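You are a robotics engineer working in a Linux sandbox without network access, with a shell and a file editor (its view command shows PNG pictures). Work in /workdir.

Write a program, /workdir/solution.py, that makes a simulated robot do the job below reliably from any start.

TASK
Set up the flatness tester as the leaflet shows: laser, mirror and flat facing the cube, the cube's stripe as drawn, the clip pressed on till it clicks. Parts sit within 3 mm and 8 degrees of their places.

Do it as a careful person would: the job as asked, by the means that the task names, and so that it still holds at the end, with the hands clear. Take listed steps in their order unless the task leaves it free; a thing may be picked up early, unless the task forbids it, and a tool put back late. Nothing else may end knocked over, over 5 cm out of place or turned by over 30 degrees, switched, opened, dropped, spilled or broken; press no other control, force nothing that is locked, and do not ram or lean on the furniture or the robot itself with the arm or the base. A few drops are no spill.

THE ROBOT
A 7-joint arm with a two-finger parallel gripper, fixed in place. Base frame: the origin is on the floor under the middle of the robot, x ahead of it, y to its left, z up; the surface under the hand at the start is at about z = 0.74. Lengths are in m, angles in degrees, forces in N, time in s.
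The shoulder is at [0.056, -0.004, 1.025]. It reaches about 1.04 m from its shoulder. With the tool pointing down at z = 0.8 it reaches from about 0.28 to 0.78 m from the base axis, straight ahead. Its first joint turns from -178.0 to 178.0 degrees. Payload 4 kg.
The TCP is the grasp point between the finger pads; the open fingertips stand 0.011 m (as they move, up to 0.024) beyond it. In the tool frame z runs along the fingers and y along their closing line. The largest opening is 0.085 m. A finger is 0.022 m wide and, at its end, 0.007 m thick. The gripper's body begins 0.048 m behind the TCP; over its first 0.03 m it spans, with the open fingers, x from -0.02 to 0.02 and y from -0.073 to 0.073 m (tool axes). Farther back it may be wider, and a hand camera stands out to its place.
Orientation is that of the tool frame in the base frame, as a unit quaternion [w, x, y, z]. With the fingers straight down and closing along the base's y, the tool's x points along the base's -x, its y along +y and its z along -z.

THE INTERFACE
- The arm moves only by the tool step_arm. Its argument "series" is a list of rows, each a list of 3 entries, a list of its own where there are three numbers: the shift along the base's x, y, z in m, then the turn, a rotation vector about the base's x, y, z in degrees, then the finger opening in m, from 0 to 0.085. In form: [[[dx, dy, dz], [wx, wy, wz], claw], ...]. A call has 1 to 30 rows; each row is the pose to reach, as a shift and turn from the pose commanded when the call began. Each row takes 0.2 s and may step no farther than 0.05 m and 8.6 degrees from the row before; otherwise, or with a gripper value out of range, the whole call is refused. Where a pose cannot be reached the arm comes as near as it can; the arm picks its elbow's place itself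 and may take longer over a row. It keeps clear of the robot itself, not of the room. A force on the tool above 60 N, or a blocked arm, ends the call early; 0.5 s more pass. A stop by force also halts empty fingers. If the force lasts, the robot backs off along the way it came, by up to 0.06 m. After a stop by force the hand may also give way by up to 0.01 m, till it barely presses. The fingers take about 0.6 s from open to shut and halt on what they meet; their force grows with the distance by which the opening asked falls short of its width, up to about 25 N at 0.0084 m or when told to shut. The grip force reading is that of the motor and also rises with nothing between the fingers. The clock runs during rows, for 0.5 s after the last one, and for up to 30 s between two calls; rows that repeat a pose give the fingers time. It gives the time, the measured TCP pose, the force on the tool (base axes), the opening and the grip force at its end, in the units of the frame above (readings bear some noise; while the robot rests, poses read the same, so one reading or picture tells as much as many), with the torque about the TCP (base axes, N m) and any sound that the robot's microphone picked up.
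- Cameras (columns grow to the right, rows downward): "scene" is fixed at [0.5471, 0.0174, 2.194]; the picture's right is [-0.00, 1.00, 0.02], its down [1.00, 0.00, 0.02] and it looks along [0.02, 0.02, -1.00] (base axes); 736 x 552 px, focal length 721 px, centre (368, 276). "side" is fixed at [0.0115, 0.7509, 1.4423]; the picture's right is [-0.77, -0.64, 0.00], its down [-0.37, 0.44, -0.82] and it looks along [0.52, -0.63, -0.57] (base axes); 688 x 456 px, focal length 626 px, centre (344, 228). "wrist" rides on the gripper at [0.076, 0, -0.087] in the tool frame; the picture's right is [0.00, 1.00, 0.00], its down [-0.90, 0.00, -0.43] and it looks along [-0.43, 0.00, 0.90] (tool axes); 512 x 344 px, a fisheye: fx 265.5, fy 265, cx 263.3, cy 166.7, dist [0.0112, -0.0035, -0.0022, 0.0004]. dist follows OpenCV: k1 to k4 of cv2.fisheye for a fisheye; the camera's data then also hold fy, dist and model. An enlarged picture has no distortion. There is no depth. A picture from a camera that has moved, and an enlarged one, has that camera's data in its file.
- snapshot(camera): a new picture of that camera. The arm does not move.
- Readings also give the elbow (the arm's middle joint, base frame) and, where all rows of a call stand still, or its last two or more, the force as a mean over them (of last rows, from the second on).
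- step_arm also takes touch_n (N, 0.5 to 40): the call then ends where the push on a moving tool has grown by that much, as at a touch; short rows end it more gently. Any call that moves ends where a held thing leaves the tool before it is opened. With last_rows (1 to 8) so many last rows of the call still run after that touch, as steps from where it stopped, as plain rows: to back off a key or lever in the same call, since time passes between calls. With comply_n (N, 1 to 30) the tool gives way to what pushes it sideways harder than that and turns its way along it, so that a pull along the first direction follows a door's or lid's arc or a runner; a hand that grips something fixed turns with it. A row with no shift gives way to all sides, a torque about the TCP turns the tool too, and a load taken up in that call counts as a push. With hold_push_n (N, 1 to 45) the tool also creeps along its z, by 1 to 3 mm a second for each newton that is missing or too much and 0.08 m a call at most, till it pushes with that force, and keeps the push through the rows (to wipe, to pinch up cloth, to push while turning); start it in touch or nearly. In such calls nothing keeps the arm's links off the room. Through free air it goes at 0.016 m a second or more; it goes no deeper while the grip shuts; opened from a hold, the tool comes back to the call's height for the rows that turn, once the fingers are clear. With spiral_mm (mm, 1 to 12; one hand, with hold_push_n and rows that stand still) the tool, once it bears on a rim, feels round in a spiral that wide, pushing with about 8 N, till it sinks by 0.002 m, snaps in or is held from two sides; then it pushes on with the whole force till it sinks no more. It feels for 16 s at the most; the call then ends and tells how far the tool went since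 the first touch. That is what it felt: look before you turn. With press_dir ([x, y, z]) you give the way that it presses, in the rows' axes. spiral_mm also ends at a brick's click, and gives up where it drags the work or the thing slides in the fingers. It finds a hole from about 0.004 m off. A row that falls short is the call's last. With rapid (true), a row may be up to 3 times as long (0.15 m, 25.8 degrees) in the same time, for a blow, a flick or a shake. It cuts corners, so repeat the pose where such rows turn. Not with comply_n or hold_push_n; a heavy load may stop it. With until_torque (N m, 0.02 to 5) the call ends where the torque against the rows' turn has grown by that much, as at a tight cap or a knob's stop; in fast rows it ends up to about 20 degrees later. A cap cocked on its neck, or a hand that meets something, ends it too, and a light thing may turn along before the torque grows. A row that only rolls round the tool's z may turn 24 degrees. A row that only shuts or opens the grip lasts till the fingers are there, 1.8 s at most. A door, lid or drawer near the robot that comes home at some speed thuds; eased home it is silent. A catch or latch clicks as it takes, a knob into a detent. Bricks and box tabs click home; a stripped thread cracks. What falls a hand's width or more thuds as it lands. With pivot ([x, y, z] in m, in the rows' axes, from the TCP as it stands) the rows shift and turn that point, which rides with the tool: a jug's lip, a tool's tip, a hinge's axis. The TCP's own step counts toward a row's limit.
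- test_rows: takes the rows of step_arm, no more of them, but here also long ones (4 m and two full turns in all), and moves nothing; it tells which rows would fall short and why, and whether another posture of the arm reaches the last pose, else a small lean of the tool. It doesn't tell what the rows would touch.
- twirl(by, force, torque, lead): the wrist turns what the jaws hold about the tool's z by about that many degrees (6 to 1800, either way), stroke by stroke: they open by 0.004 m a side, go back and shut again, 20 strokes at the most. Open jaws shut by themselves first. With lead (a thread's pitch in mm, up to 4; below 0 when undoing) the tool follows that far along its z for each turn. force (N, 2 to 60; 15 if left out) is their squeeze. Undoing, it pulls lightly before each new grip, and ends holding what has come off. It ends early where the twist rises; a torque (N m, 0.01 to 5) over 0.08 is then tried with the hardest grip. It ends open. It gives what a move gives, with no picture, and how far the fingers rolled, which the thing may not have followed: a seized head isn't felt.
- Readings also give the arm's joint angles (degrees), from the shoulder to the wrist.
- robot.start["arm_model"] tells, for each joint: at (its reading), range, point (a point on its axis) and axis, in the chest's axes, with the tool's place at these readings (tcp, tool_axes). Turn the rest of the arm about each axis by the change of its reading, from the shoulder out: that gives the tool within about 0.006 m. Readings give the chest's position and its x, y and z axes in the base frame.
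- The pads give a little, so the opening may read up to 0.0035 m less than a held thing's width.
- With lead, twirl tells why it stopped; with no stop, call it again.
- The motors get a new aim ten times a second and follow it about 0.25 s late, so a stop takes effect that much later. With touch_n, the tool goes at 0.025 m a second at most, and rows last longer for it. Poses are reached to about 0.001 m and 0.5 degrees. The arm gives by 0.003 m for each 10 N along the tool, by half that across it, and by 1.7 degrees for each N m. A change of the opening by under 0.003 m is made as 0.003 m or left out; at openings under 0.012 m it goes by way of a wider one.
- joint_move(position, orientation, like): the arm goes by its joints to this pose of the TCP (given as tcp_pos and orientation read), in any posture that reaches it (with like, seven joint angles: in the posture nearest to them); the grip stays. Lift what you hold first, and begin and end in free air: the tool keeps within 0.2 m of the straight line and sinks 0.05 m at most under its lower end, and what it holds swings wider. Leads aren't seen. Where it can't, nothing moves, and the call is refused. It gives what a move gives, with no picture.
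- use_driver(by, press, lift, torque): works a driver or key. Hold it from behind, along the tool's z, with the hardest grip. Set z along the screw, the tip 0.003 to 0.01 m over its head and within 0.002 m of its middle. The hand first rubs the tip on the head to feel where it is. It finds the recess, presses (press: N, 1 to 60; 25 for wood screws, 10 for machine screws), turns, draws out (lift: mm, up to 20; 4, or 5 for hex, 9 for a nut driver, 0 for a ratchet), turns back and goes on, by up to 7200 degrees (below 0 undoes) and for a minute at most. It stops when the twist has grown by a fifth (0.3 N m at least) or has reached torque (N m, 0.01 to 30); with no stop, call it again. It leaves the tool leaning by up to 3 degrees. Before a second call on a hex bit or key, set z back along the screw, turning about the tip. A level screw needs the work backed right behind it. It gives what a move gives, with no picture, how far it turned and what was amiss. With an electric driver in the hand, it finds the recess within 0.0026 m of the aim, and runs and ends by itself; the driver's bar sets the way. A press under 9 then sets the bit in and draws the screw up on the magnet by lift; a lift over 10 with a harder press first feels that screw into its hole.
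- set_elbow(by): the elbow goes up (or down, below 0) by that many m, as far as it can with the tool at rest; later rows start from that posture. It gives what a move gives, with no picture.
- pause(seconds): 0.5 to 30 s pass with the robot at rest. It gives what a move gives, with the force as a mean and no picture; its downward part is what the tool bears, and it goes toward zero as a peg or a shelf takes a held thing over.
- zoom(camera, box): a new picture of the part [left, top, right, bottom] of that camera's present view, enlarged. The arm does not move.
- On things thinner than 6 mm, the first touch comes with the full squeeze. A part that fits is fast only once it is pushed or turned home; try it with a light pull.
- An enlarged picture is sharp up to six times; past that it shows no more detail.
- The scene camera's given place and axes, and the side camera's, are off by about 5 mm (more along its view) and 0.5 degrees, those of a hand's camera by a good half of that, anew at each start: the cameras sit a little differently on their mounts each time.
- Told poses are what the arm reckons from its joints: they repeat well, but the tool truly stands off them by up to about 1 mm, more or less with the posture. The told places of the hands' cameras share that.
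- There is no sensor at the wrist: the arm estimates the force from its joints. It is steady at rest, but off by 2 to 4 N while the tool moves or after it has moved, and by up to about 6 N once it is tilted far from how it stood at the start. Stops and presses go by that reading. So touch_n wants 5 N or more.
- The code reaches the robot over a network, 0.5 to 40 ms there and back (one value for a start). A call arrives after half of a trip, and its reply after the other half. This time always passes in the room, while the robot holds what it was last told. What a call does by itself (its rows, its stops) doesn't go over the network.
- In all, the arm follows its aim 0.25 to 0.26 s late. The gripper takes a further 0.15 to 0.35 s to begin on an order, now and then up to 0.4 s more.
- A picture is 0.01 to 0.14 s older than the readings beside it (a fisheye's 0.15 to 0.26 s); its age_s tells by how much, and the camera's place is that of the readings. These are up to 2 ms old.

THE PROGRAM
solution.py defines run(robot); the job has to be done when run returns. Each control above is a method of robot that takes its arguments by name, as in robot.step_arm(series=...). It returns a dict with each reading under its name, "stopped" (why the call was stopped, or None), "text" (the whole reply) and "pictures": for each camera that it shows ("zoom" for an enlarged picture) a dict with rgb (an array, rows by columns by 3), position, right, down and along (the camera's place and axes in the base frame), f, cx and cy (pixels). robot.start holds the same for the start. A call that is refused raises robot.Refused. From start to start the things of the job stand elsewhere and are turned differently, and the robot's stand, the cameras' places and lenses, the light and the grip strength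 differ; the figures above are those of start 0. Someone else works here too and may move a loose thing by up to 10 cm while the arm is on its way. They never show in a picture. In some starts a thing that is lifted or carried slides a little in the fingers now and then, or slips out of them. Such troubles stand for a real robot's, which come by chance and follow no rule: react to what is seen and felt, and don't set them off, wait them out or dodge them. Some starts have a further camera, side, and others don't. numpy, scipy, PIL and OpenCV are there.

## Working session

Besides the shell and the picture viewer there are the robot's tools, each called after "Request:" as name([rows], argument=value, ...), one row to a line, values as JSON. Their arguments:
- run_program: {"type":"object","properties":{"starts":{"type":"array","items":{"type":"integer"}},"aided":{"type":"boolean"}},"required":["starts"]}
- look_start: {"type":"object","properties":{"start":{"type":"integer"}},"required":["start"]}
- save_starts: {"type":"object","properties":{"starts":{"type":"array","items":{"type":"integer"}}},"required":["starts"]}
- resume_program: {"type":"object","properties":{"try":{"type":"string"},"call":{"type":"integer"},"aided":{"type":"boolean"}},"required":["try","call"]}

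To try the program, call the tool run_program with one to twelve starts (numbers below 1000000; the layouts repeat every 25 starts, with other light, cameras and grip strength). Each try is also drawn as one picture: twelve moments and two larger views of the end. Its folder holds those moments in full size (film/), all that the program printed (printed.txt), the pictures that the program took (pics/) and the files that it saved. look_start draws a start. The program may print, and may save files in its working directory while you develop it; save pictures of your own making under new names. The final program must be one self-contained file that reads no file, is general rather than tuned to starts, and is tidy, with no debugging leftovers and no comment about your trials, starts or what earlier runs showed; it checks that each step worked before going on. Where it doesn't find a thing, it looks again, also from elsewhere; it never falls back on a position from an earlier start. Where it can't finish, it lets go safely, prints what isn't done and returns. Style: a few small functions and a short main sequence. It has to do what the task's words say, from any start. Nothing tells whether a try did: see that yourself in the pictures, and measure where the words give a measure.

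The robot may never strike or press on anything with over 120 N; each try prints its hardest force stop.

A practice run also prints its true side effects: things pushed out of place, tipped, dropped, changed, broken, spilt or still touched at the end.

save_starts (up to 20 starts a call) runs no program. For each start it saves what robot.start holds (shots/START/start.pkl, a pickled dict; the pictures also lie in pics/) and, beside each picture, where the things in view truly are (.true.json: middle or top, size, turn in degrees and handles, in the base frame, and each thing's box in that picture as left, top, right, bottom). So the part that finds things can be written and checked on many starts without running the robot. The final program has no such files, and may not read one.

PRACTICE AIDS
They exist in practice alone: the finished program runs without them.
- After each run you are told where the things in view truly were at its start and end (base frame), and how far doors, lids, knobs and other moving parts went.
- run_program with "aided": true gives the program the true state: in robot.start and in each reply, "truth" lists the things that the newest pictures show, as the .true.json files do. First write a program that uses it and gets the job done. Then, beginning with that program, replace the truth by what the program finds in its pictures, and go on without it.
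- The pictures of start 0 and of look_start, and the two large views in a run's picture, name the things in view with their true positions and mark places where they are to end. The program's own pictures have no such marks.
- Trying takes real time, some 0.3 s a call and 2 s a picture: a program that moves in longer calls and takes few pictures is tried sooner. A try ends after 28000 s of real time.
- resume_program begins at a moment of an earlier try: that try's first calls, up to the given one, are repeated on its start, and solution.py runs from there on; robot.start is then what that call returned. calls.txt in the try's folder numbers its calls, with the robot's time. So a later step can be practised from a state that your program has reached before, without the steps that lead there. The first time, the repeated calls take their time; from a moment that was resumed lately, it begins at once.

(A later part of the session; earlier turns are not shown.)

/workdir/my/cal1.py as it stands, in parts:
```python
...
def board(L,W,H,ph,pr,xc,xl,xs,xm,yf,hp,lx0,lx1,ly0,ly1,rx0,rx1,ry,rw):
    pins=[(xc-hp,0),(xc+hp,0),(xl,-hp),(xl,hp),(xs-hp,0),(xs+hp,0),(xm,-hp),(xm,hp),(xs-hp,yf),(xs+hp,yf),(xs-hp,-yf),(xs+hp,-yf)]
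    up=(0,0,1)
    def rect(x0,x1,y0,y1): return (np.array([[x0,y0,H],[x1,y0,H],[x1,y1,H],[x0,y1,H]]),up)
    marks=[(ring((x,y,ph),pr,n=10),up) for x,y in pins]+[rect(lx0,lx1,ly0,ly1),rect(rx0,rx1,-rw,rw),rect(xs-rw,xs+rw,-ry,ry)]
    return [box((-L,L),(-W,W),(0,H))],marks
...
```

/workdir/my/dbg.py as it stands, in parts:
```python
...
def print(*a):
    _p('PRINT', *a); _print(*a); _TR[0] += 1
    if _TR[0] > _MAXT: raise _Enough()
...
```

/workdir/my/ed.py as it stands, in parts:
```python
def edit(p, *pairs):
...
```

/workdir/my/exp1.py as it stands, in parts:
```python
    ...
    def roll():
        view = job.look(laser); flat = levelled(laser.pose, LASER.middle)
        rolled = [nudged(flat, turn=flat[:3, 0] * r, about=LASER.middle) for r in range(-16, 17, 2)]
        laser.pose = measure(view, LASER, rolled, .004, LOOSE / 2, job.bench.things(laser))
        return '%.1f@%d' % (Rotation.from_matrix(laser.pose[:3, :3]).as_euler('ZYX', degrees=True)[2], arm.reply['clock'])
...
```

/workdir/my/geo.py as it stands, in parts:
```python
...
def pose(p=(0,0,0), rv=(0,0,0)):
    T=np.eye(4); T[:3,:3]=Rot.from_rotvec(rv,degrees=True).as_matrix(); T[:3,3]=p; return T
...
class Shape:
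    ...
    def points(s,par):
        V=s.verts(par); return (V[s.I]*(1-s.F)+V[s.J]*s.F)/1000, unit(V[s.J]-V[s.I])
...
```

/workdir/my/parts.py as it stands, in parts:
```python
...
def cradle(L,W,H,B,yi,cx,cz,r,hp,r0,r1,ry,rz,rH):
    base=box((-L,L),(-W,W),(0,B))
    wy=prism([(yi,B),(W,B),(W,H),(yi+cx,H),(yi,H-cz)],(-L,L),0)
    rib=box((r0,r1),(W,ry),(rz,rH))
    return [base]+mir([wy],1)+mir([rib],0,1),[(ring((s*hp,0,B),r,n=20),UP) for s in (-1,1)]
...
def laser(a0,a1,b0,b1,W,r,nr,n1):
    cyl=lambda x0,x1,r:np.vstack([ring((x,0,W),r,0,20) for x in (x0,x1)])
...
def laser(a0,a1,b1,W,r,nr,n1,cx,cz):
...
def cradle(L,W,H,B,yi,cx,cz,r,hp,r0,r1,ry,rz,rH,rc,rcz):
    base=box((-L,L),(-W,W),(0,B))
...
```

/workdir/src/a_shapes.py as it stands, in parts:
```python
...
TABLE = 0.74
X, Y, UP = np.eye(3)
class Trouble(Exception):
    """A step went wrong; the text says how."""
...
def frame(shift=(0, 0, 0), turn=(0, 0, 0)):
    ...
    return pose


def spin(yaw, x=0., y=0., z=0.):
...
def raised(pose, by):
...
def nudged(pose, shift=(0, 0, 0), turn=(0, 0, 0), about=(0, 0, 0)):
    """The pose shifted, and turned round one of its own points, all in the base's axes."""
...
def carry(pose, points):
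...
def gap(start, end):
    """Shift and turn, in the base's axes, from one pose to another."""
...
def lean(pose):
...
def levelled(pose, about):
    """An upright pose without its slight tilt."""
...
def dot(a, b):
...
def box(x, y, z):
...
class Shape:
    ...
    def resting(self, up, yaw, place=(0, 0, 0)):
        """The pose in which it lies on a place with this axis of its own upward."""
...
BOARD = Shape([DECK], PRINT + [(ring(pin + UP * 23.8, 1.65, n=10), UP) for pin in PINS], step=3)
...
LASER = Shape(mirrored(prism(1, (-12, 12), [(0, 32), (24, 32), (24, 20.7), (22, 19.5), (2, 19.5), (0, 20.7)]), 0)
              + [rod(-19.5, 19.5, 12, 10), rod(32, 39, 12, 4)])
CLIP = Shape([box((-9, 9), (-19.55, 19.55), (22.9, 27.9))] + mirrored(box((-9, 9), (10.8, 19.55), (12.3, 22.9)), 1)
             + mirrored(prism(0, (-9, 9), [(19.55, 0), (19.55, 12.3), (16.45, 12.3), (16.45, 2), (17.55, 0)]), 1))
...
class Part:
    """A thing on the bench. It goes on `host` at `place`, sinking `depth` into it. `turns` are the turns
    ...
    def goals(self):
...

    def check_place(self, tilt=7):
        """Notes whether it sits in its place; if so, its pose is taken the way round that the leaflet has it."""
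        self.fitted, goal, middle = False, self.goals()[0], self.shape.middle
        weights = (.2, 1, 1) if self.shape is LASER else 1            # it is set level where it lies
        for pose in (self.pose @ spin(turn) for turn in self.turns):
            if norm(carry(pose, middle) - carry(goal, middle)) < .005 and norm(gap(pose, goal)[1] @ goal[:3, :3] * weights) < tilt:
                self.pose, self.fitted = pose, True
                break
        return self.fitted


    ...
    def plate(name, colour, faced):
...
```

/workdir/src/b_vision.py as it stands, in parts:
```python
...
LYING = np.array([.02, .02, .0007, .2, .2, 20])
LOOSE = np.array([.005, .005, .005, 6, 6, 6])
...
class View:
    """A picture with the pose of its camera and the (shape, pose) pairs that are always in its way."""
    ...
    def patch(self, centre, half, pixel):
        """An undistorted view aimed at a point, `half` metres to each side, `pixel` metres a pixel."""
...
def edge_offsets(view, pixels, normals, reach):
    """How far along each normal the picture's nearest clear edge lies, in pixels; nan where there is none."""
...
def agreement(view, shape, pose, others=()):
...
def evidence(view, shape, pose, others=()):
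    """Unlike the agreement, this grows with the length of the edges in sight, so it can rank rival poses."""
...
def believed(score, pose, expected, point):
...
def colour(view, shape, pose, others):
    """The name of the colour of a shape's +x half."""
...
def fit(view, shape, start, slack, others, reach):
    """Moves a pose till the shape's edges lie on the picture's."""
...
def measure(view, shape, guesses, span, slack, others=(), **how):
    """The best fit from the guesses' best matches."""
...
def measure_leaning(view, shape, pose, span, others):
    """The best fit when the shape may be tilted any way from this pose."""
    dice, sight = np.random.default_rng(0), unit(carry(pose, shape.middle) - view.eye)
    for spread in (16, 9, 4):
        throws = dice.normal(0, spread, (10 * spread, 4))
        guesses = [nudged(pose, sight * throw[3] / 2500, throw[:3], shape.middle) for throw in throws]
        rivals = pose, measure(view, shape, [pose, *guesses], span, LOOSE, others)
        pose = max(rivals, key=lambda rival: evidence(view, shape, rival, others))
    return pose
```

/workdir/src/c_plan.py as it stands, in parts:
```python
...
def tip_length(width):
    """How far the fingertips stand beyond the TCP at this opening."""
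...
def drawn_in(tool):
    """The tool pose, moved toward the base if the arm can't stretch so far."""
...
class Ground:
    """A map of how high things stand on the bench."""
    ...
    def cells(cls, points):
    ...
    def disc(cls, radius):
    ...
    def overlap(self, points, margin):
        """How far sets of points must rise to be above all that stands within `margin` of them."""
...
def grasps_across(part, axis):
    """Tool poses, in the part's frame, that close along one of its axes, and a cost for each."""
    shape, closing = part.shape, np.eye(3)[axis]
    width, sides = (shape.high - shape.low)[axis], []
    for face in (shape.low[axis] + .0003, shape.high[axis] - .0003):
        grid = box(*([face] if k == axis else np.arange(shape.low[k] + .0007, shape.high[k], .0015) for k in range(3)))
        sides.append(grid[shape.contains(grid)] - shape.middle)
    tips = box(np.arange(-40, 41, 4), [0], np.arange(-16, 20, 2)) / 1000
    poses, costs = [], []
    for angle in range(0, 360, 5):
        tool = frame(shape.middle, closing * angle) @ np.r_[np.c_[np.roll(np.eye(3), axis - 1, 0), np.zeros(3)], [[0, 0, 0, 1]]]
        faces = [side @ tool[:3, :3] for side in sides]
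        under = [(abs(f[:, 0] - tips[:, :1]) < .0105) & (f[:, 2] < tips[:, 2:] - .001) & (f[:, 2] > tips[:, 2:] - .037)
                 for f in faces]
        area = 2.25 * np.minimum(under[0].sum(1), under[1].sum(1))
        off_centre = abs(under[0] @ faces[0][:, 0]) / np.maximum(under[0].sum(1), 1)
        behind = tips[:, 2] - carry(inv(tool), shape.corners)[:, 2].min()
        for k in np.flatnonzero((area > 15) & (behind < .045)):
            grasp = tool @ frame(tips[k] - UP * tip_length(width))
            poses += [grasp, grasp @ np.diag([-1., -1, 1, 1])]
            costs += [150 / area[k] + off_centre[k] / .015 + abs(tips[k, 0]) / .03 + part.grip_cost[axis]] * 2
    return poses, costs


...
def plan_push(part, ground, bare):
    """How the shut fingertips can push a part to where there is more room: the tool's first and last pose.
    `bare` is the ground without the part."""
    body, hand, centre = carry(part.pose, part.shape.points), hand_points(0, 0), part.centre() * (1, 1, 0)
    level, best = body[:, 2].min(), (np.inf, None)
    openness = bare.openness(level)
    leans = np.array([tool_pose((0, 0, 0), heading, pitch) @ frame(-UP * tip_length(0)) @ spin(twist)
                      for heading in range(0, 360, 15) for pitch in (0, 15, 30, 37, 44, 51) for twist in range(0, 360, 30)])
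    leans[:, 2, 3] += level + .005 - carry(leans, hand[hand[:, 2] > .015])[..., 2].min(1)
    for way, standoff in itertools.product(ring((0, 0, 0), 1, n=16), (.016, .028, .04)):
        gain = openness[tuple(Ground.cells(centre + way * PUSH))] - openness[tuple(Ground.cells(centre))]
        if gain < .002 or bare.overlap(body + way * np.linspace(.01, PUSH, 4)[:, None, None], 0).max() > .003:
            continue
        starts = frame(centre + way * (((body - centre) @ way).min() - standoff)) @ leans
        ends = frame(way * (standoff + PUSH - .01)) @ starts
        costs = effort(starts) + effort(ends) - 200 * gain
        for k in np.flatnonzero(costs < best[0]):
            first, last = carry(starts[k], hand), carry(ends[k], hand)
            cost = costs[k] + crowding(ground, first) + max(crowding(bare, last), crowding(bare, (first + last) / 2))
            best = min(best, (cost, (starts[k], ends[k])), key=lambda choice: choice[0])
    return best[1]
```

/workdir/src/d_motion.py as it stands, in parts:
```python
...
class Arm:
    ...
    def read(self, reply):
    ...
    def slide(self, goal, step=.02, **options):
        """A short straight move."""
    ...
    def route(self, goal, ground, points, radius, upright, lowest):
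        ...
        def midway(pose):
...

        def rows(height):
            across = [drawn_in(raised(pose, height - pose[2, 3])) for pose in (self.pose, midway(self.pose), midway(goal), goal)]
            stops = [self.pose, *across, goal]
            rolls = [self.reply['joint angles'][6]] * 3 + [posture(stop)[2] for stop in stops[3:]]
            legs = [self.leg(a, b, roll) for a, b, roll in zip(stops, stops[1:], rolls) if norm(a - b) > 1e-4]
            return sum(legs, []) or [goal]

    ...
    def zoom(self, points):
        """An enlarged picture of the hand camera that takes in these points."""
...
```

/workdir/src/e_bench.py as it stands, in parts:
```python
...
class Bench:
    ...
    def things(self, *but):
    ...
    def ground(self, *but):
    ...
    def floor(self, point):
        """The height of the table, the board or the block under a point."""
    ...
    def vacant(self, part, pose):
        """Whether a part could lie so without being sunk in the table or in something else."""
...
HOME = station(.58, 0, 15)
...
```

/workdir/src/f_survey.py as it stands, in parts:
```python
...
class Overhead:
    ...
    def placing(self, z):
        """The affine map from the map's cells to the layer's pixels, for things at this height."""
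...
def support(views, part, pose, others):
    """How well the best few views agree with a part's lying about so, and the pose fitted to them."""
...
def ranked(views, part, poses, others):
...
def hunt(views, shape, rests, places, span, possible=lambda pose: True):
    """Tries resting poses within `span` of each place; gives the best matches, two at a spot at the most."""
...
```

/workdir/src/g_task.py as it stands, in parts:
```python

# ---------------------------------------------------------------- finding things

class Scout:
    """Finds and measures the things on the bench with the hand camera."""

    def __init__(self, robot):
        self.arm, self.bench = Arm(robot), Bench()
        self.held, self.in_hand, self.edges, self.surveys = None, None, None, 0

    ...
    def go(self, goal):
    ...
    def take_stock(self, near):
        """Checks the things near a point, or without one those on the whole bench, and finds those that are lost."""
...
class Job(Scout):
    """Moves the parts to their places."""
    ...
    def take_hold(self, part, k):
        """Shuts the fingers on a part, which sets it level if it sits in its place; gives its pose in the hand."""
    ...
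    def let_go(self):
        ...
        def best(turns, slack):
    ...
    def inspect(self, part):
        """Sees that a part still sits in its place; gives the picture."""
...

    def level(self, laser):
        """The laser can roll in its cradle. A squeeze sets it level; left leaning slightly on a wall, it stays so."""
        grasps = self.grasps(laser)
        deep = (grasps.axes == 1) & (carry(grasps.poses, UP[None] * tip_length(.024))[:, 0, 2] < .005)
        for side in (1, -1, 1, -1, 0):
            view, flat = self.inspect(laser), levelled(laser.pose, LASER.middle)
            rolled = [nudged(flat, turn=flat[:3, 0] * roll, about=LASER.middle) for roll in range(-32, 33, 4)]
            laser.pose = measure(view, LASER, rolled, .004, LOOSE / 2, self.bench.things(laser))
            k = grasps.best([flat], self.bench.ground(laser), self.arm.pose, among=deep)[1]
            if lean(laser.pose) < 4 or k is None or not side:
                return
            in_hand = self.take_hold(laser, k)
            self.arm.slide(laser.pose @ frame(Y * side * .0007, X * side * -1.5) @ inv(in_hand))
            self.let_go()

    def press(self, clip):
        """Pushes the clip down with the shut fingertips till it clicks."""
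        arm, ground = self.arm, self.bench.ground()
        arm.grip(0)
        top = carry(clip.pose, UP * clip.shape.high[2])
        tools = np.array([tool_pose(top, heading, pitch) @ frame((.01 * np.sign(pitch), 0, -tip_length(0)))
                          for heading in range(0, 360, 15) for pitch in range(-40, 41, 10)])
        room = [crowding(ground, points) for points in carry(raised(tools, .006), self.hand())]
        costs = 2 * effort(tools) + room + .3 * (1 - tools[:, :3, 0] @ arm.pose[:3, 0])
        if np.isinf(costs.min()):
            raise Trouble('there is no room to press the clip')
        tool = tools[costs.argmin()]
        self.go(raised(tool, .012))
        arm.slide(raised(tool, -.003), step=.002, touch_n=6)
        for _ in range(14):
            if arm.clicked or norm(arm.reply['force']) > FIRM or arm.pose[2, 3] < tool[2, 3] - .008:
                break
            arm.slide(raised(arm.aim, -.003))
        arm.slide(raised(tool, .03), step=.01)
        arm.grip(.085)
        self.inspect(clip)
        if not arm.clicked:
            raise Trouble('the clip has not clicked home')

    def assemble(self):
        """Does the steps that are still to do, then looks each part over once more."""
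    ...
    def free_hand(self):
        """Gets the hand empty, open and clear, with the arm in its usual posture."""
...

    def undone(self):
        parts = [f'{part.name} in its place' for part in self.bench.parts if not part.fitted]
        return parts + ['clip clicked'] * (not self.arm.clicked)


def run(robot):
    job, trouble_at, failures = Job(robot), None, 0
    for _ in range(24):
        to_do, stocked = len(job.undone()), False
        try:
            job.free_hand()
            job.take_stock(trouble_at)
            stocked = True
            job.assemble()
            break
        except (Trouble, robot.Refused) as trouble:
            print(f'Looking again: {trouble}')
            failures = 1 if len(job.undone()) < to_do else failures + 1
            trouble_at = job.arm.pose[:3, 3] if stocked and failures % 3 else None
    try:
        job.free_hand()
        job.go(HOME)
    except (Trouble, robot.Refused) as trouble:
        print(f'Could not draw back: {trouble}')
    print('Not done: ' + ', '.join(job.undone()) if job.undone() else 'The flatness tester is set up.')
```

```bash
cd /workdir; cat my/dbg.py; cat my/lg.sh; ls runs | tail -30; for r in runs/023*; do echo $r; grep -n -i "level\|roll" $r/log.txt | head -12; done
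```

```text
# ======== dev logging
import time as _t, pickle as _pk, sys as _sys
np.set_printoptions(precision=2, suppress=True, linewidth=200)
_T0 = _t.time(); _N = [0]; _LOG = []
_print = print
_OUT = open('log.txt', 'w')
_MAXT = 5
def _p(*a): _print('[%4d]' % (_t.time() - _T0), *a, flush=True, file=_OUT)
import warnings as _w; _w.filterwarnings('ignore', 'Gimbal')
def _ps(P): return '%s %s' % (np.round(P[:3, 3] * 1000, 1), np.round(Rotation.from_matrix(P[:3, :3]).as_euler('ZYX', degrees=True), 1))
_follow = Arm.follow
def follow(self, poses, **o):
    r = _follow(self, poses, **o); s, t = gap(poses[-1], self.pose); R = self.reply
    extra = [l for l in R['text'].split('\n') if l.split(':')[0] not in ('mean force', "joints allow a turn about the tool's z of", 'clock','tcp_pos','orientation','force','wrist_torque','grip_width','finger_force','joint angles','elbow','chest position','chest axes')]
    _p('   mv%d' % len(poses), np.round(self.pose[:3, 3] * 1000, 1), np.round(tool_angles(self.pose)).astype(int), 'e', np.round(s * 1000, 1), '%.1f' % norm(t), 'F', R['force'], 'w%.1f' % (R['grip_width'] * 1000), 'J', np.round(R['joint angles']).astype(int), 't%d' % R['clock'], o or '', [l[:110] for l in extra] or '')
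    return r
Arm.follow = follow
_NAMES = {id(v): k for k, v in list(globals().items()) if isinstance(v, Shape)}
def _draw(view, shape, pose, others, name):
    im = cv2.resize(np.ascontiguousarray(view.rgb[..., ::-1]), None, fx=1.5, fy=1.5, interpolation=cv2.INTER_CUBIC)
    im = np.clip(255 * (im / 255.) ** .7, 0, 255).astype(np.uint8)
    seen, px, n = view.outline(shape, pose, others)
    ok = np.abs(edge_offsets(view, px, n, 3)) < max(.8, .00025 / view.pixel_size(pose[:3, 3]))
    for p, o in zip(px, ok): cv2.circle(im, tuple(np.rint(((p + .5) * 1.5 - .5) * 16).astype(int)), 14, (0, 255, 0) if o else (0, 0, 255), -1, cv2.LINE_AA, 4)
    cv2.imwrite(name, im)
def _note(caller, view, shape, start, pose, others):
    _N[0] += 1; nm = _NAMES.get(id(shape), '?')
    d = carry(pose, shape.middle) - carry(start, shape.middle); score = agreement(view, shape, pose, others)
    _p(' fit#%d' % _N[0], caller, nm, 'score %.2f/%d' % (score, evidence(view, shape, pose, others)), _ps(pose), 'moved', np.round(d * 1000, 1), np.round(gap(start, pose)[1], 1))
    _draw(view, shape, pose, others, 'f%03d_%s_%s.jpg' % (_N[0], caller, nm))
    _LOG.append(dict(n=_N[0], caller=caller, name=nm, pic=view.picture, cam=view.pose, start=start, pose=pose, score=score, others=[(_NAMES.get(id(s)), p) for s, p in others], blinds=[(s.solids, p) for s, p in view.blinds]))
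_measure = measure
def measure(view, shape, guesses, span, slack, others=(), **k):
    pose = _measure(view, shape, guesses, span, slack, others, **k); caller = _sys._getframe(1).f_code.co_name
    if caller != 'measure_leaning': _note(caller, view, shape, guesses[len(guesses) // 2], pose, others)
    return pose
_ml = measure_leaning
def measure_leaning(view, shape, start, span, others):
    pose = _ml(view, shape, start, span, others); _note('lean', view, shape, start, pose, others); return pose
def _trace(cls, *names):
    for name in names:
        def make(f, name):
            def g(self, *a, **k):
                _p(name.upper(), *[x.name for x in a if isinstance(x, Part)])
                r = f(self, *a, **k)
                if name in ('identify', 'find'): _p(' ->', name, r, _ps(a[0].pose), 'unsure' * bool(a[0].unsure))
                if name == 'measure_held': _p(' -> held', r, _ps(self.in_hand))
                if name == 'untwist': _p(' -> J', self.reply['joint angles'])
                return r
            return g
        setattr(cls, name, make(getattr(cls, name), name))
_trace(Job, 'push', 'level', 'take_hold', 'straighten', 'pick', 'insert', 'set_down', 'put_down', 'release', 'install', 'find_board', 'press', 'survey', 'free_hand', 'find', 'identify', 'look_around', 'take_stock', 'measure_held')
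_trace(Arm, 'untwist')
_plan = Job.plan
def plan(self, part):
    r = _plan(self, part)
    if r[0] is None: _p(' plan: none'); return r
    g = self.grasps(part); k = r[0]; gr = self.bench.ground(part)
    _p(' plan', part.name, 'axis', g.axes[k], 'costs %.1f' % g.costs[k], [('%.1f' % effort(P @ g.poses[k:k + 1])[0], float(g.room_cost(k, P, gr)), np.round(tool_angles(P @ g.poses[k])).tolist()) for P in (part.pose, r[1])], 'tcp', np.round(g.poses[k][:3, 3] * 1000, 1), _ps(r[1]), r[2:])
    return r
Job.plan = plan
_TR = [0]
class _Enough(BaseException): pass
def print(*a):
    _p('PRINT', *a); _print(*a); _TR[0] += 1
    if _TR[0] > _MAXT: raise _Enough()
_eh = edge_heights; _S = [0]; _JOB = []
def edge_heights(views):
    E = _eh(views); _S[0] += 1; b = _JOB[0].bench
    _pk.dump(dict(views=[dict(pic=v.picture, cam=v.pose, tool=v.blinds[0][1], fingers=v.blinds[0][0].solids) for v in views], edges=E,
                  parts={p.name: (p.pose, p.last_seen, p.fitted) for p in (b.board, b.block, *b.parts)}), open('survey%d.pkl' % _S[0], 'wb'))
    return E
_init = Job.__init__
def init(self, robot): _JOB.append(self); _init(self, robot)
Job.__init__ = init
_run = run
def run(robot):
    try: _run(robot)
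    except _Enough: _print('enough')
    finally:
        _pk.dump(_LOG, open('fits.pkl', 'wb'))
        if _JOB: b = _JOB[0].bench; _pk.dump({p.name: (p.pose, p.last_seen, p.fitted) for p in (b.board, b.block, *b.parts)} | {'mount': _JOB[0].arm.mount}, open('end.pkl', 'wb'))
#!/bin/bash
# lg.sh run from to : log without moves
grep -v '    mv' /workdir/runs/$1/log.txt | sed -n "$2,$3p" | sed -E 's/ +/ /g; s/\[ /[/g; s/ \]/]/g; s/score //' | cut -c1-${4:-150}
018_start1
018_start10
018_start11
018_start2
018_start29
018_start7
018_start8
018_start9
019_start1
019_start10
019_start11
019_start3
020_start25
020_start27
020_start28
020_start30
020_start31
020_start32
020_start33
020_start36
021_start31
022_start31
023_start26
023_start27
023_start28
023_start29
023_start34
023_start35
023_start55
023_start57
runs/023_start26
536:[1370] LEVEL laser
540:[1376]  fit#122 level LASER score 0.84/282 [681.5  68.  776.5] [-92.4   0.   10.1] moved [-0. -0.  0.] [ -0.4 -10.   -0. ]
553:[1396]  fit#126 level LASER score 0.79/242 [679.4  68.8 777.2] [-92.8   0.1  -7.4] moved [ 0. -0.  0.] [0.5 7.3 0. ]
565:[1415]  fit#129 level LASER score 0.83/226 [679.2  69.3 776.2] [-92.6   0.1   1.8] moved [ 0.2 -0.   0. ] [ 0.  -1.8 -0.1]
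runs/023_start27
510:[1314] LEVEL laser
513:[1317]  fit#114 level LASER score 0.85/254 [736.  130.2 775.6] [-90.    0.3   7.3] moved [ 0.1 -0.  -0. ] [ 0.3 -7.3  0. ]
526:[1336]  fit#118 level LASER score 0.85/228 [735.1 130.6 776.6] [-91.7  -0.1  -4.9] moved [0. 0. 0.] [0.1 4.9 0. ]
538:[1354]  fit#121 level LASER score 0.87/230 [735.5 130.9 776.8] [-92.1   0.    2.3] moved [ 0.  0. -0.] [-0.1 -2.3  0. ]
runs/023_start28
502:[1370] LEVEL laser
505:[1373]  fit#109 level LASER score 0.73/196 [678.7 201.1 775.8] [-87.2   0.1   6.1] moved [ 0.  0. -0.] [ 0.4 -6.   0. ]
518:[1394]  fit#113 level LASER score 0.76/234 [677.5 201.4 776.4] [-87.9   0.   -5.7] moved [-0. -0.  0.] [-0.2  5.6 -0. ]
531:[1414]  fit#117 level LASER score 0.77/230 [677.5 200.6 776.3] [-87.1   0.   -5.9] moved [ 0.  0. -0.] [-0.3  5.9  0. ]
544:[1433]  fit#121 level LASER score 0.76/211 [678.7 200.8 776.4] [-86.5   0.    5.6] moved [ 0.  0. -0.] [ 0.4 -5.6 -0. ]
556:[1453]  fit#124 level LASER score 0.79/215 [677.3 200.6 776.3] [-86.9  -0.    1.1] moved [ 0.1 -0.   0.1] [ 0.  -1.1 -0.1]
runs/023_start29
522:[1382] LEVEL laser
525:[1385]  fit#112 level LASER score 0.90/233 [607.3  18.  776.3] [174.4  -0.2  -2.3] moved [0.  0.3 0.1] [ 2.3 -0.  -0. ]
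runs/023_start34
551:[1463] LEVEL laser
554:[1466]  fit#125 level LASER score 0.88/235 [632.5 188.9 777.2] [-99.1  -0.2  -2.5] moved [-0.3  0.1  0.1] [ 0.2  2.5 -0. ]
runs/023_start35
500:[1360] LEVEL laser
503:[1363]  fit#107 level LASER score 0.88/225 [613.7 199.8 776.2] [-87.8   0.1  -2.6] moved [-0.3  0.   0.1] [ 0.   2.6 -0. ]
runs/023_start55
491:[1324] LEVEL laser
494:[1328]  fit#107 level LASER score 0.84/254 [585.1 321.8 776.8] [-86.8  -0.1   7.8] moved [ 0.1 -0.  -0. ] [ 0.4 -7.7  0. ]
506:[1346]  fit#110 level LASER score 0.87/224 [584.3 321.7 776.8] [-87.2  -0.1  -2.3] moved [ 0. -0. -0.] [-0.3  2.3  0. ]
runs/023_start57
487:[1358] LEVEL laser
490:[1361]  fit#104 level LASER score 0.85/256 [630.  250.8 777.2] [-91.8   0.3  -5.1] moved [-0.1 -0.1  0.1] [0.5 5.1 0.1]
503:[1381]  fit#108 level LASER score 0.84/275 [628.3 250.3 776.1] [-90.7   0.2 -11.1] moved [-0. -0. -0.] [ 0.3 11.1  0. ]
515:[1400]  fit#111 level LASER score 0.86/241 [629.6 249.9 775.7] [-90.3   0.2   2.2] moved [0.3 0.  0. ] [ 0.2 -2.2 -0.1]
```

```bash
cd /workdir; awk 'length>125 {print FILENAME": "FNR": "length}' src/*.py; python3 -m pyflakes solution.py 2>/dev/null | head; python3 -c "import pyflakes" ; python3 -c "import pycodestyle"
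```

```text
src/a_shapes.py: 246: 131
src/a_shapes.py: 269: 135
src/b_vision.py: 107: 127
src/c_plan.py: 133: 128
src/c_plan.py: 183: 128
src/d_motion.py: 60: 129
src/d_motion.py: 118: 127
src/e_bench.py: 22: 133
src/e_bench.py: 103: 131
src/f_survey.py: 39: 138
src/f_survey.py: 87: 130
src/g_task.py: 63: 127
src/g_task.py: 138: 129
src/g_task.py: 145: 131Traceback (most recent call last):
  File "<string>", line 1, in <module>
    import pyflakes
ModuleNotFoundError: No module named 'pyflakes'
Traceback (most recent call last):
  File "<string>", line 1, in <module>
    import pycodestyle
ModuleNotFoundError: No module named 'pycodestyle'
```

```bash
cd /workdir; cp -r src src_v3; awk 'length>120 {print FILENAME":"FNR": "$0}' src/*.py; cat my/ed.py
python3 - <<'E'
import ast,re,glob
src=''.join(open(f).read() for f in sorted(glob.glob('/workdir/src/*.py')))
t=ast.parse(src)
names=set()
for n in ast.walk(t):
    if isinstance(n,(ast.FunctionDef,ast.ClassDef)): names.add(n.name)
    if isinstance(n,ast.Name) and isinstance(n.ctx,ast.Store): names.add(n.id)
    if isinstance(n,ast.Attribute) and isinstance(n.ctx,ast.Store): names.add(n.attr)
    if isinstance(n,ast.alias): names.add((n.asname or n.name))
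    if isinstance(n,ast.arg): names.add(n.arg)
for n in sorted(names):
    c=len(re.findall(r'\b'+re.escape(n)+r'\b',src))
    if c<2: print('unused',n)
E
```

```text
src/a_shapes.py:246:             if norm(carry(pose, middle) - carry(goal, middle)) < .005 and norm(gap(pose, goal)[1] @ goal[:3, :3] * weights) < tilt:
src/a_shapes.py:267:             Part('clip', CLIP, cradle, frame(UP * .0192), .0123, grip_cost=(2, 0, 2), sides=(X, UP, Y, -UP), colour='red'),
src/a_shapes.py:269:             plate('flat', 'gold', True), plate('mirror', 'green', True), plate('screen', 'white', False), plate('lens', 'blue', False)]
src/b_vision.py:107:     close = abs(edge_offsets(view, pixels, normals, max(3, .0006 / pixel))) < np.maximum(.8, (.00018 + .00015 * bevel) / pixel)
src/b_vision.py:177:         matches.append((score, nudged(pose, patch.eye + ray * dot(centre - patch.eye, normal) / dot(ray, normal) - centre)))
src/c_plan.py:36:     finger = [box((-11, 11), (inner, outer + 8), (tip - 12, tip)), box((-11, 11), (inner, outer + 13), (tip - 38, tip - 10)),
src/c_plan.py:133:         tool = frame(shape.middle, closing * angle) @ np.r_[np.c_[np.roll(np.eye(3), axis - 1, 0), np.zeros(3)], [[0, 0, 0, 1]]]
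src/c_plan.py:183:     return .7 * (ground.overlap(points, .006) > -.004) + .5 * (ground.overlap(points[points[:, 2] > TABLE + .05], .016) > -.012)
src/c_plan.py:194:                       for heading in range(0, 360, 15) for pitch in (0, 15, 30, 37, 44, 51) for twist in range(0, 360, 30)])
src/d_motion.py:60:             across = [drawn_in(raised(pose, height - pose[2, 3])) for pose in (self.pose, midway(self.pose), midway(goal), goal)]
src/d_motion.py:118:         return self.view(self.robot.zoom(camera='wrist', box=np.r_[middle - half, middle + half].tolist())['pictures']['zoom'])
src/e_bench.py:22:             cv2.fillConvexPoly(heights, cv2.convexHull(Ground.cells(solid)[:, ::-1].astype(np.int32)), max(solid[:, 2].max(), TABLE))
src/e_bench.py:35:             edges = cv2.morphologyEx(np.where(own | in_midair, np.float32(TABLE), edges), operation, Ground.disc(radius))
src/e_bench.py:95:     """From (camera pose, board pose) pairs: the turn and shift of the camera that make them agree, and the board's pose."""
src/e_bench.py:103:         off = [carry(camera @ fix @ inv(camera) @ seen, BOARD.corners) - carry(board, BOARD.corners) for camera, seen in sightings]
src/f_survey.py:30:         return np.c_[np.eye(2) * Ground.CELL / pixel, ((Ground.ORIGIN - self.eye[:2]) / pixel + self.SIZE / 2 - .5)[::-1]]
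src/f_survey.py:39:             total += cv2.warpAffine(overhead.layer, overhead.placing(z), Ground.SIZE[::-1], flags=cv2.INTER_LINEAR | cv2.WARP_INVERSE_MAP)
src/f_survey.py:87:     score = sum(agreement(view, shape, fit(view, shape, pose, LYING / 20, others, 0), others) for view in best) / (len(best) + .3)
src/f_survey.py:93:     return [pose for _, pose in sorted((support(views, part, pose, others) for pose in poses), key=lambda found: -found[0])]
src/f_survey.py:128:             places = [point + UP * (z + lift) for point in self.grid for z in {floor(corner) for corner in point + cell}]
src/f_survey.py:129:             rests = [shape.resting(up, yaw) for yaw in range(0, 180 if abs(up[2]) > .99 and 180 in part.turns else 360, 10)]
src/f_survey.py:139:         return ranked(self.views, part, [slot for slot in slots if self.bench.vacant(part, slot)], self.bench.things(part))
src/g_task.py:63:         there = believed(agreement(view, shape, pose, others), pose, part.pose, shape.middle) and self.bench.vacant(part, pose)
src/g_task.py:138:         return sighting is not None and norm(carry(sighting[1], BOARD.corners) - carry(pose, BOARD.corners), axis=1).max() < .007
src/g_task.py:143:         found = hunt(views, BOARD, [spin(yaw) for yaw in range(0, 360, 5)], box((.45, .7), (-.25, 0, .25), [TABLE]), .14)
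src/g_task.py:145:         for heading, pitch, distance in ((90, 20, .24), (90, 0, .12), (180, 30, .2), (180, 0, .12), (270, 0, .12), (270, 20, .24)):
src/g_task.py:290:         shape, view = self.held.shape, View(view.picture, inv(self.arm.pose) @ view.pose, [(view.blinds[0][0], np.eye(4))])
src/g_task.py:328:         """Lowers the part into its place. If it meets the rim, aims nearer or farther, where the camera is least sure."""
def edit(p, *pairs):
    p='/workdir/'+p; s=open(p).read()
    for a,b in pairs:
        if isinstance(a,tuple):
            i=s.index(a[0]); j=s.index(a[1],i) if a[1] else len(s); s=s[:i]+b+s[j:]
        else:
            assert s.count(a)==1,(p,a,s.count(a)); s=s.replace(a,b)
    open(p,'w').write(s)
unused run
```

```bash
cd /workdir; cat > /tmp/tidy.py <<'E'
exec(open('/workdir/my/ed.py').read())
edit('src/a_shapes.py',
("""            if norm(carry(pose, middle) - carry(goal, middle)) < .005 and norm(gap(pose, goal)[1] @ goal[:3, :3] * weights) < tilt:
""",
"""            turned = gap(pose, goal)[1] @ goal[:3, :3] * weights
            if norm(carry(pose, middle) - carry(goal, middle)) < .005 and norm(turned) < tilt:
"""),
("""            Part('clip', CLIP, cradle, frame(UP * .0192), .0123, grip_cost=(2, 0, 2), sides=(X, UP, Y, -UP), colour='red'),
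""",
"""            Part('clip', CLIP, cradle, frame(UP * .0192), .0123, (0, 180), (2, 0, 2), (X, UP, Y, -UP), 'red'),
"""),
("""            plate('flat', 'gold', True), plate('mirror', 'green', True), plate('screen', 'white', False), plate('lens', 'blue', False)]
""",
"""            plate('flat', 'gold', faced=True), plate('mirror', 'green', faced=True),
            plate('screen', 'white', faced=False), plate('lens', 'blue', faced=False)]

"""),
("""    def check_place(self, tilt=7):
        \"\"\"Notes whether it sits in its place; if so, its pose is taken the way round that the leaflet has it.\"\"\"
        self.fitted, goal, middle = False, self.goals()[0], self.shape.middle
        weights = (.2, 1, 1) if self.shape is LASER else 1            # it is set level where it lies
""",
"""    def check_place(self, tilt=7):
        \"\"\"Notes whether it sits in its place; if so, its pose is taken the way round that the leaflet has it.\"\"\"
        self.fitted, goal, middle = False, self.goals()[0], self.shape.middle
        weights = (.2, 1, 1) if self.shape is LASER else 1              # the laser's roll is set right at the end
"""),
)
edit('src/b_vision.py',
("""    close = abs(edge_offsets(view, pixels, normals, max(3, .0006 / pixel))) < np.maximum(.8, (.00018 + .00015 * bevel) / pixel)
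""",
"""    allowed = np.maximum(.8, (.00018 + .00015 * bevel) / pixel)
    close = abs(edge_offsets(view, pixels, normals, max(3, .0006 / pixel))) < allowed
"""),
("""        matches.append((score, nudged(pose, patch.eye + ray * dot(centre - patch.eye, normal) / dot(ray, normal) - centre)))
""",
"""        hit = patch.eye + ray * dot(centre - patch.eye, normal) / dot(ray, normal)
        matches.append((score, nudged(pose, hit - centre)))
"""),
("""        pose = max(rivals, key=lambda rival: evidence(view, shape, rival, others))
    return pose
""",
"""        pose = max(rivals, key=lambda rival: evidence(view, shape, rival, others))
    return pose

"""),
)
edit('src/c_plan.py',
("""    finger = [box((-11, 11), (inner, outer + 8), (tip - 12, tip)), box((-11, 11), (inner, outer + 13), (tip - 38, tip - 10)),
""",
"""    finger = [box((-11, 11), (inner, outer + 8), (tip - 12, tip)),
              box((-11, 11), (inner, outer + 13), (tip - 38, tip - 10)),
"""),
("""    poses, costs = [], []
    for angle in range(0, 360, 5):
        tool = frame(shape.middle, closing * angle) @ np.r_[np.c_[np.roll(np.eye(3), axis - 1, 0), np.zeros(3)], [[0, 0, 0, 1]]]
""",
"""    poses, costs, across = [], [], np.eye(4)
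    across[:3, :3] = np.roll(np.eye(3), axis - 1, 0)
    for angle in range(0, 360, 5):
        tool = frame(shape.middle, closing * angle) @ across
"""),
("""    return .7 * (ground.overlap(points, .006) > -.004) + .5 * (ground.overlap(points[points[:, 2] > TABLE + .05], .016) > -.012)


""",
"""    upper = points[points[:, 2] > TABLE + .05]
    return .7 * (ground.overlap(points, .006) > -.004) + .5 * (ground.overlap(upper, .016) > -.012)

"""),
("""                      for heading in range(0, 360, 15) for pitch in (0, 15, 30, 37, 44, 51) for twist in range(0, 360, 30)])
""",
"""                      for heading in range(0, 360, 15) for pitch in (0, 15, 30, 37, 44, 51)
                      for twist in range(0, 360, 30)])
"""),
("""    return best[1]
""", """    return best[1]

"""),
)
edit('src/d_motion.py',
("""        def rows(height):
            across = [drawn_in(raised(pose, height - pose[2, 3])) for pose in (self.pose, midway(self.pose), midway(goal), goal)]
            stops = [self.pose, *across, goal]
""",
"""        def rows(height):
            corners = self.pose, midway(self.pose), midway(goal), goal
            stops = [self.pose, *(drawn_in(raised(pose, height - pose[2, 3])) for pose in corners), goal]
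"""),
(("""        return self.view(self.robot.zoom(camera='wrist', box""", None),
"""        reply = self.robot.zoom(camera='wrist', box=np.r_[middle - half, middle + half].tolist())
        return self.view(reply['pictures']['zoom'])

"""),
)
edit('src/e_bench.py',
("""            cv2.fillConvexPoly(heights, cv2.convexHull(Ground.cells(solid)[:, ::-1].astype(np.int32)), max(solid[:, 2].max(), TABLE))
""",
"""            footprint = cv2.convexHull(Ground.cells(solid)[:, ::-1].astype(np.int32))
            cv2.fillConvexPoly(heights, footprint, max(solid[:, 2].max(), TABLE))
"""),
("""            edges = cv2.morphologyEx(np.where(own | in_midair, np.float32(TABLE), edges), operation, Ground.disc(radius))
""",
"""            rest = np.where(own | in_midair, np.float32(TABLE), edges)
            edges = cv2.morphologyEx(rest, operation, Ground.disc(radius))
"""),
("""    \"\"\"From (camera pose, board pose) pairs: the turn and shift of the camera that make them agree, and the board's pose.\"\"\"
""",
"""    \"\"\"From (camera pose, board pose) pairs: the camera's correction that makes them agree, and the board's pose.\"\"\"
"""),
("""        off = [carry(camera @ fix @ inv(camera) @ seen, BOARD.corners) - carry(board, BOARD.corners) for camera, seen in sightings]
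""",
"""        off = [carry(camera @ fix @ inv(camera) @ seen, BOARD.corners) - carry(board, BOARD.corners)
               for camera, seen in sightings]
"""),
)
edit('src/f_survey.py',
("""        return np.c_[np.eye(2) * Ground.CELL / pixel, ((Ground.ORIGIN - self.eye[:2]) / pixel + self.SIZE / 2 - .5)[::-1]]
""",
"""        origin = (Ground.ORIGIN - self.eye[:2]) / pixel + self.SIZE / 2 - .5
        return np.c_[np.eye(2) * Ground.CELL / pixel, origin[::-1]]
"""),
("""            total += cv2.warpAffine(overhead.layer, overhead.placing(z), Ground.SIZE[::-1], flags=cv2.INTER_LINEAR | cv2.WARP_INVERSE_MAP)
""",
"""            total += cv2.warpAffine(overhead.layer, overhead.placing(z), Ground.SIZE[::-1],
                                    flags=cv2.INTER_LINEAR | cv2.WARP_INVERSE_MAP)
"""),
("""    score = sum(agreement(view, shape, fit(view, shape, pose, LYING / 20, others, 0), others) for view in best) / (len(best) + .3)
    coloured = part.colour in [colour(best[0], shape, pose @ spin(turn), others) for turn in (0, 180)]
    return score + .25 * coloured, pose
""",
"""    total = sum(agreement(view, shape, fit(view, shape, pose, LYING / 20, others, 0), others) for view in best)
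    coloured = part.colour in [colour(best[0], shape, pose @ spin(turn), others) for turn in (0, 180)]
    return total / (len(best) + .3) + .25 * coloured, pose
"""),
("""    return [pose for _, pose in sorted((support(views, part, pose, others) for pose in poses), key=lambda found: -found[0])]
""",
"""    rated = [support(views, part, pose, others) for pose in poses]
    return [pose for _, pose in sorted(rated, key=lambda found: -found[0])]
"""),
("""            places = [point + UP * (z + lift) for point in self.grid for z in {floor(corner) for corner in point + cell}]
            rests = [shape.resting(up, yaw) for yaw in range(0, 180 if abs(up[2]) > .99 and 180 in part.turns else 360, 10)]
""",
"""            places = [point + UP * (z + lift) for point in self.grid for z in set(map(floor, point + cell))]
            period = 180 if abs(up[2]) > .99 and 180 in part.turns else 360
            rests = [shape.resting(up, yaw) for yaw in range(0, period, 10)]
"""),
("""        return ranked(self.views, part, [slot for slot in slots if self.bench.vacant(part, slot)], self.bench.things(part))
""",
"""        vacant = [slot for slot in slots if self.bench.vacant(part, slot)]
        return ranked(self.views, part, vacant, self.bench.things(part))
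"""),
)
edit('src/g_task.py',
("""        there = believed(agreement(view, shape, pose, others), pose, part.pose, shape.middle) and self.bench.vacant(part, pose)
""",
"""        score = agreement(view, shape, pose, others)
        there = believed(score, pose, part.pose, shape.middle) and self.bench.vacant(part, pose)
"""),
("""        return sighting is not None and norm(carry(sighting[1], BOARD.corners) - carry(pose, BOARD.corners), axis=1).max() < .007
""",
"""        if sighting is None:
            return False
        return norm(carry(sighting[1], BOARD.corners) - carry(pose, BOARD.corners), axis=1).max() < .007
"""),
("""        found = hunt(views, BOARD, [spin(yaw) for yaw in range(0, 360, 5)], box((.45, .7), (-.25, 0, .25), [TABLE]), .14)
""",
"""        places = box((.45, .7), (-.25, 0, .25), [TABLE])
        found = hunt(views, BOARD, [spin(yaw) for yaw in range(0, 360, 5)], places, .14)
"""),
("""        for heading, pitch, distance in ((90, 20, .24), (90, 0, .12), (180, 30, .2), (180, 0, .12), (270, 0, .12), (270, 20, .24)):
""",
"""        for heading, pitch, distance in BOARD_LOOKS:
"""),
("""# ---------------------------------------------------------------- finding things

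class Scout:
""",
"""# ---------------------------------------------------------------- finding things

# The tool's heading, pitch and distance for the looks at the board.
BOARD_LOOKS = (90, 20, .24), (90, 0, .12), (180, 30, .2), (180, 0, .12), (270, 0, .12), (270, 20, .24)


class Scout:
"""),
("""        shape, view = self.held.shape, View(view.picture, inv(self.arm.pose) @ view.pose, [(view.blinds[0][0], np.eye(4))])
""",
"""        shape, fingers = self.held.shape, view.blinds[0][0]
        view = View(view.picture, inv(self.arm.pose) @ view.pose, [(fingers, np.eye(4))])
"""),
("""        \"\"\"Lowers the part into its place. If it meets the rim, aims nearer or farther, where the camera is least sure.\"\"\"
""",
"""        \"\"\"Lowers the part into its place. If it meets the rim, aims nearer or farther along the line of sight.\"\"\"
"""),
(("""    def level(self, laser):""", """    def press(self, clip):"""),
"""    def roll(self, laser):
        \"\"\"Measures how far the laser has rolled in its cradle.\"\"\"
        view, flat = self.inspect(laser), levelled(laser.pose, LASER.middle)
        rolled = [nudged(flat, turn=flat[:3, 0] * roll, about=LASER.middle) for roll in range(-32, 33, 4)]
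        laser.pose = measure(view, LASER, rolled, .004, LOOSE / 2, self.bench.things(laser))
        return lean(laser.pose)

    def level(self, laser):
        \"\"\"The laser can roll in its cradle. A squeeze sets it level; left leaning slightly on a wall, it stays so.\"\"\"
        grasps = self.grasps(laser)
        deep = (grasps.axes == 1) & (carry(grasps.poses, UP[None] * tip_length(.024))[:, 0, 2] < .005)
        for side in (-1, 1) * 5:
            if self.roll(laser) < 4:
                return
            flat = levelled(laser.pose, LASER.middle)
            k = grasps.best([flat], self.bench.ground(laser), self.arm.pose, among=deep)[1]
            if k is None:
                break
            in_hand = self.take_hold(laser, k)
            self.arm.slide(laser.pose @ frame(Y * side * .0007, X * side * -1.5) @ inv(in_hand))
            self.let_go()
        if self.roll(laser) > 7:
            laser.fitted = False
            raise Trouble('the laser does not lie level')

"""),
(("""    def undone(self):""", None),
"""    def undone(self):
        parts = [f'{part.name} in its place' for part in self.bench.parts if not part.fitted]
        return parts + ['clip clicked'] * (not self.arm.clicked)

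    def work(self):
        \"\"\"Takes stock and assembles. After a trouble it looks again nearby, and every third time all over the bench.\"\"\"
        trouble_at, failures = None, 0
        for _ in range(24):
            to_do, stocked = len(self.undone()), False
            try:
                self.free_hand()
                self.take_stock(trouble_at)
                stocked = True
                return self.assemble()
            except (Trouble, self.arm.robot.Refused) as trouble:
                print(f'Looking again: {trouble}')
                failures = 1 if len(self.undone()) < to_do else failures + 1
                trouble_at = self.arm.pose[:3, 3] if stocked and failures % 3 else None

    def draw_back(self):
        try:
            self.free_hand()
            self.go(HOME)
        except (Trouble, self.arm.robot.Refused) as trouble:
            print(f'Could not draw back: {trouble}')


def run(robot):
    job = Job(robot)
    job.work()
    job.draw_back()
    print('Not done: ' + ', '.join(job.undone()) if job.undone() else 'The flatness tester is set up.')
"""),
)
E
python3 /tmp/tidy.py && my/build.sh && awk 'length>120 {print FILENAME":"FNR": "$0}' solution.py; grep -n -B3 -A2 '^# ------' solution.py | cut -c1-80
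```

```text
1575 solution.py
24-    """A step went wrong; the text says how."""
25-
26-
27:# ---------------------------------------------------------------- poses
28-
29-def frame(shift=(0, 0, 0), turn=(0, 0, 0)):
--
78-    return (angle + 180) % 360 - 180
79-
80-
81:# ---------------------------------------------------------------- shapes
82-
83-def box(x, y, z):
--
271-            plate('screen', 'white', faced=False), plate('lens', 'blue', fac
272-
273-
274:# ---------------------------------------------------------------- pictures
275-
276-# How far a fit may shift (m) and turn (degrees) a pose; the last two are in
--
471-    return pose
472-
473-
474:# ---------------------------------------------------------------- the hand 
475-
476-SHOULDER = np.array([.06, 0, 1.025])
--
591-        return np.minimum(room, .09) - abs(radius - .5) / 5 - np.maximum(rad
592-
593-
594:# ---------------------------------------------------------------- grasps
595-
596-def grasps_across(part, axis):
--
682-    return best[1]
683-
684-
685:# ---------------------------------------------------------------- the arm
686-
687-class Arm:
--
803-
804-
805-
806:# ---------------------------------------------------------------- the bench
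807-
808-class Bench:
--
913-    return unpack(least_squares(misfit, start, loss='soft_l1').x)
914-
915-
916:# ---------------------------------------------------------------- the surve
917-
918-SEARCH_ORDER = (BLOCK, FACED_PLATE, CLEAR_PLATE, SEAT, LASER, CRADLE, CUBE, 
--
1065-        return ranked(self.views, part, found, self.bench.things(part))[:4]
1066-
1067-
1068:# ---------------------------------------------------------------- finding 
1069-
1070-# The tool's heading, pitch and distance for the looks at the board.
--
1259-            part.check_place()
1260-
1261-
1262:# ---------------------------------------------------------------- the job
1263-
1264-HOVER = .028                                         # above the rim, where
```

```bash
cd /workdir; cat > /tmp/t2.py <<'E'
exec(open('/workdir/my/ed.py').read())
edit('src/d_motion.py', ("""        return self.view(reply['pictures']['zoom'])

""", """        return self.view(reply['pictures']['zoom'])
"""))
edit('src/g_task.py',
("""                return self.assemble()
""", """                self.assemble()
                return True
"""),
("""                trouble_at = self.arm.pose[:3, 3] if stocked and failures % 3 else None
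""", """                trouble_at = self.arm.pose[:3, 3] if stocked and failures % 3 else None
        return False
"""),
("""        \"\"\"Takes stock and assembles. After a trouble it looks again nearby, and every third time all over the bench.\"\"\"
""", """        \"\"\"Tells whether the job got done. After a trouble it looks again nearby, every third time all over.\"\"\"
"""),
("""    job.work()
    job.draw_back()
    print('Not done: ' + ', '.join(job.undone()) if job.undone() else 'The flatness tester is set up.')
""", """    done = job.work()
    job.draw_back()
    print('The flatness tester is set up.' if done else 'Not done: ' + ', '.join(job.undone() or ['the last check']))
"""))
E
python3 /tmp/t2.py && my/build.sh && awk 'length>120 {print FILENAME":"FNR": "$0}' solution.py; tail -50 solution.py; python3 -c "import solution"
```

```text
1576 solution.py
        if not self.board_is_there():
            raise Trouble('the board is not where it was')

    def free_hand(self):
        """Gets the hand empty, open and clear, with the arm in its usual posture."""
        arm = self.arm
        for _ in range(2):
            arm.slide(raised(arm.pose, max(TABLE + .14 - arm.pose[2, 3], 0)), step=.015)
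            if self.held and arm.grip(0) < .003:
                self.held.last_seen, self.held.up, self.held = arm.pose[:3, 3], None, None
        if arm.twisted():
            self.straighten()
        if self.held:
            self.put_down()
        arm.opening = .085

    def undone(self):
        parts = [f'{part.name} in its place' for part in self.bench.parts if not part.fitted]
        return parts + ['clip clicked'] * (not self.arm.clicked)

    def work(self):
        """Tells whether the job got done. After a trouble it looks again nearby, every third time all over."""
        trouble_at, failures = None, 0
        for _ in range(24):
            to_do, stocked = len(self.undone()), False
            try:
                self.free_hand()
                self.take_stock(trouble_at)
                stocked = True
                self.assemble()
                return True
            except (Trouble, self.arm.robot.Refused) as trouble:
                print(f'Looking again: {trouble}')
                failures = 1 if len(self.undone()) < to_do else failures + 1
                trouble_at = self.arm.pose[:3, 3] if stocked and failures % 3 else None
        return False

    def draw_back(self):
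        try:
            self.free_hand()
            self.go(HOME)
        except (Trouble, self.arm.robot.Refused) as trouble:
            print(f'Could not draw back: {trouble}')


def run(robot):
    job = Job(robot)
    done = job.work()
    job.draw_back()
    print('The flatness tester is set up.' if done else 'Not done: ' + ', '.join(job.undone() or ['the last check']))
```

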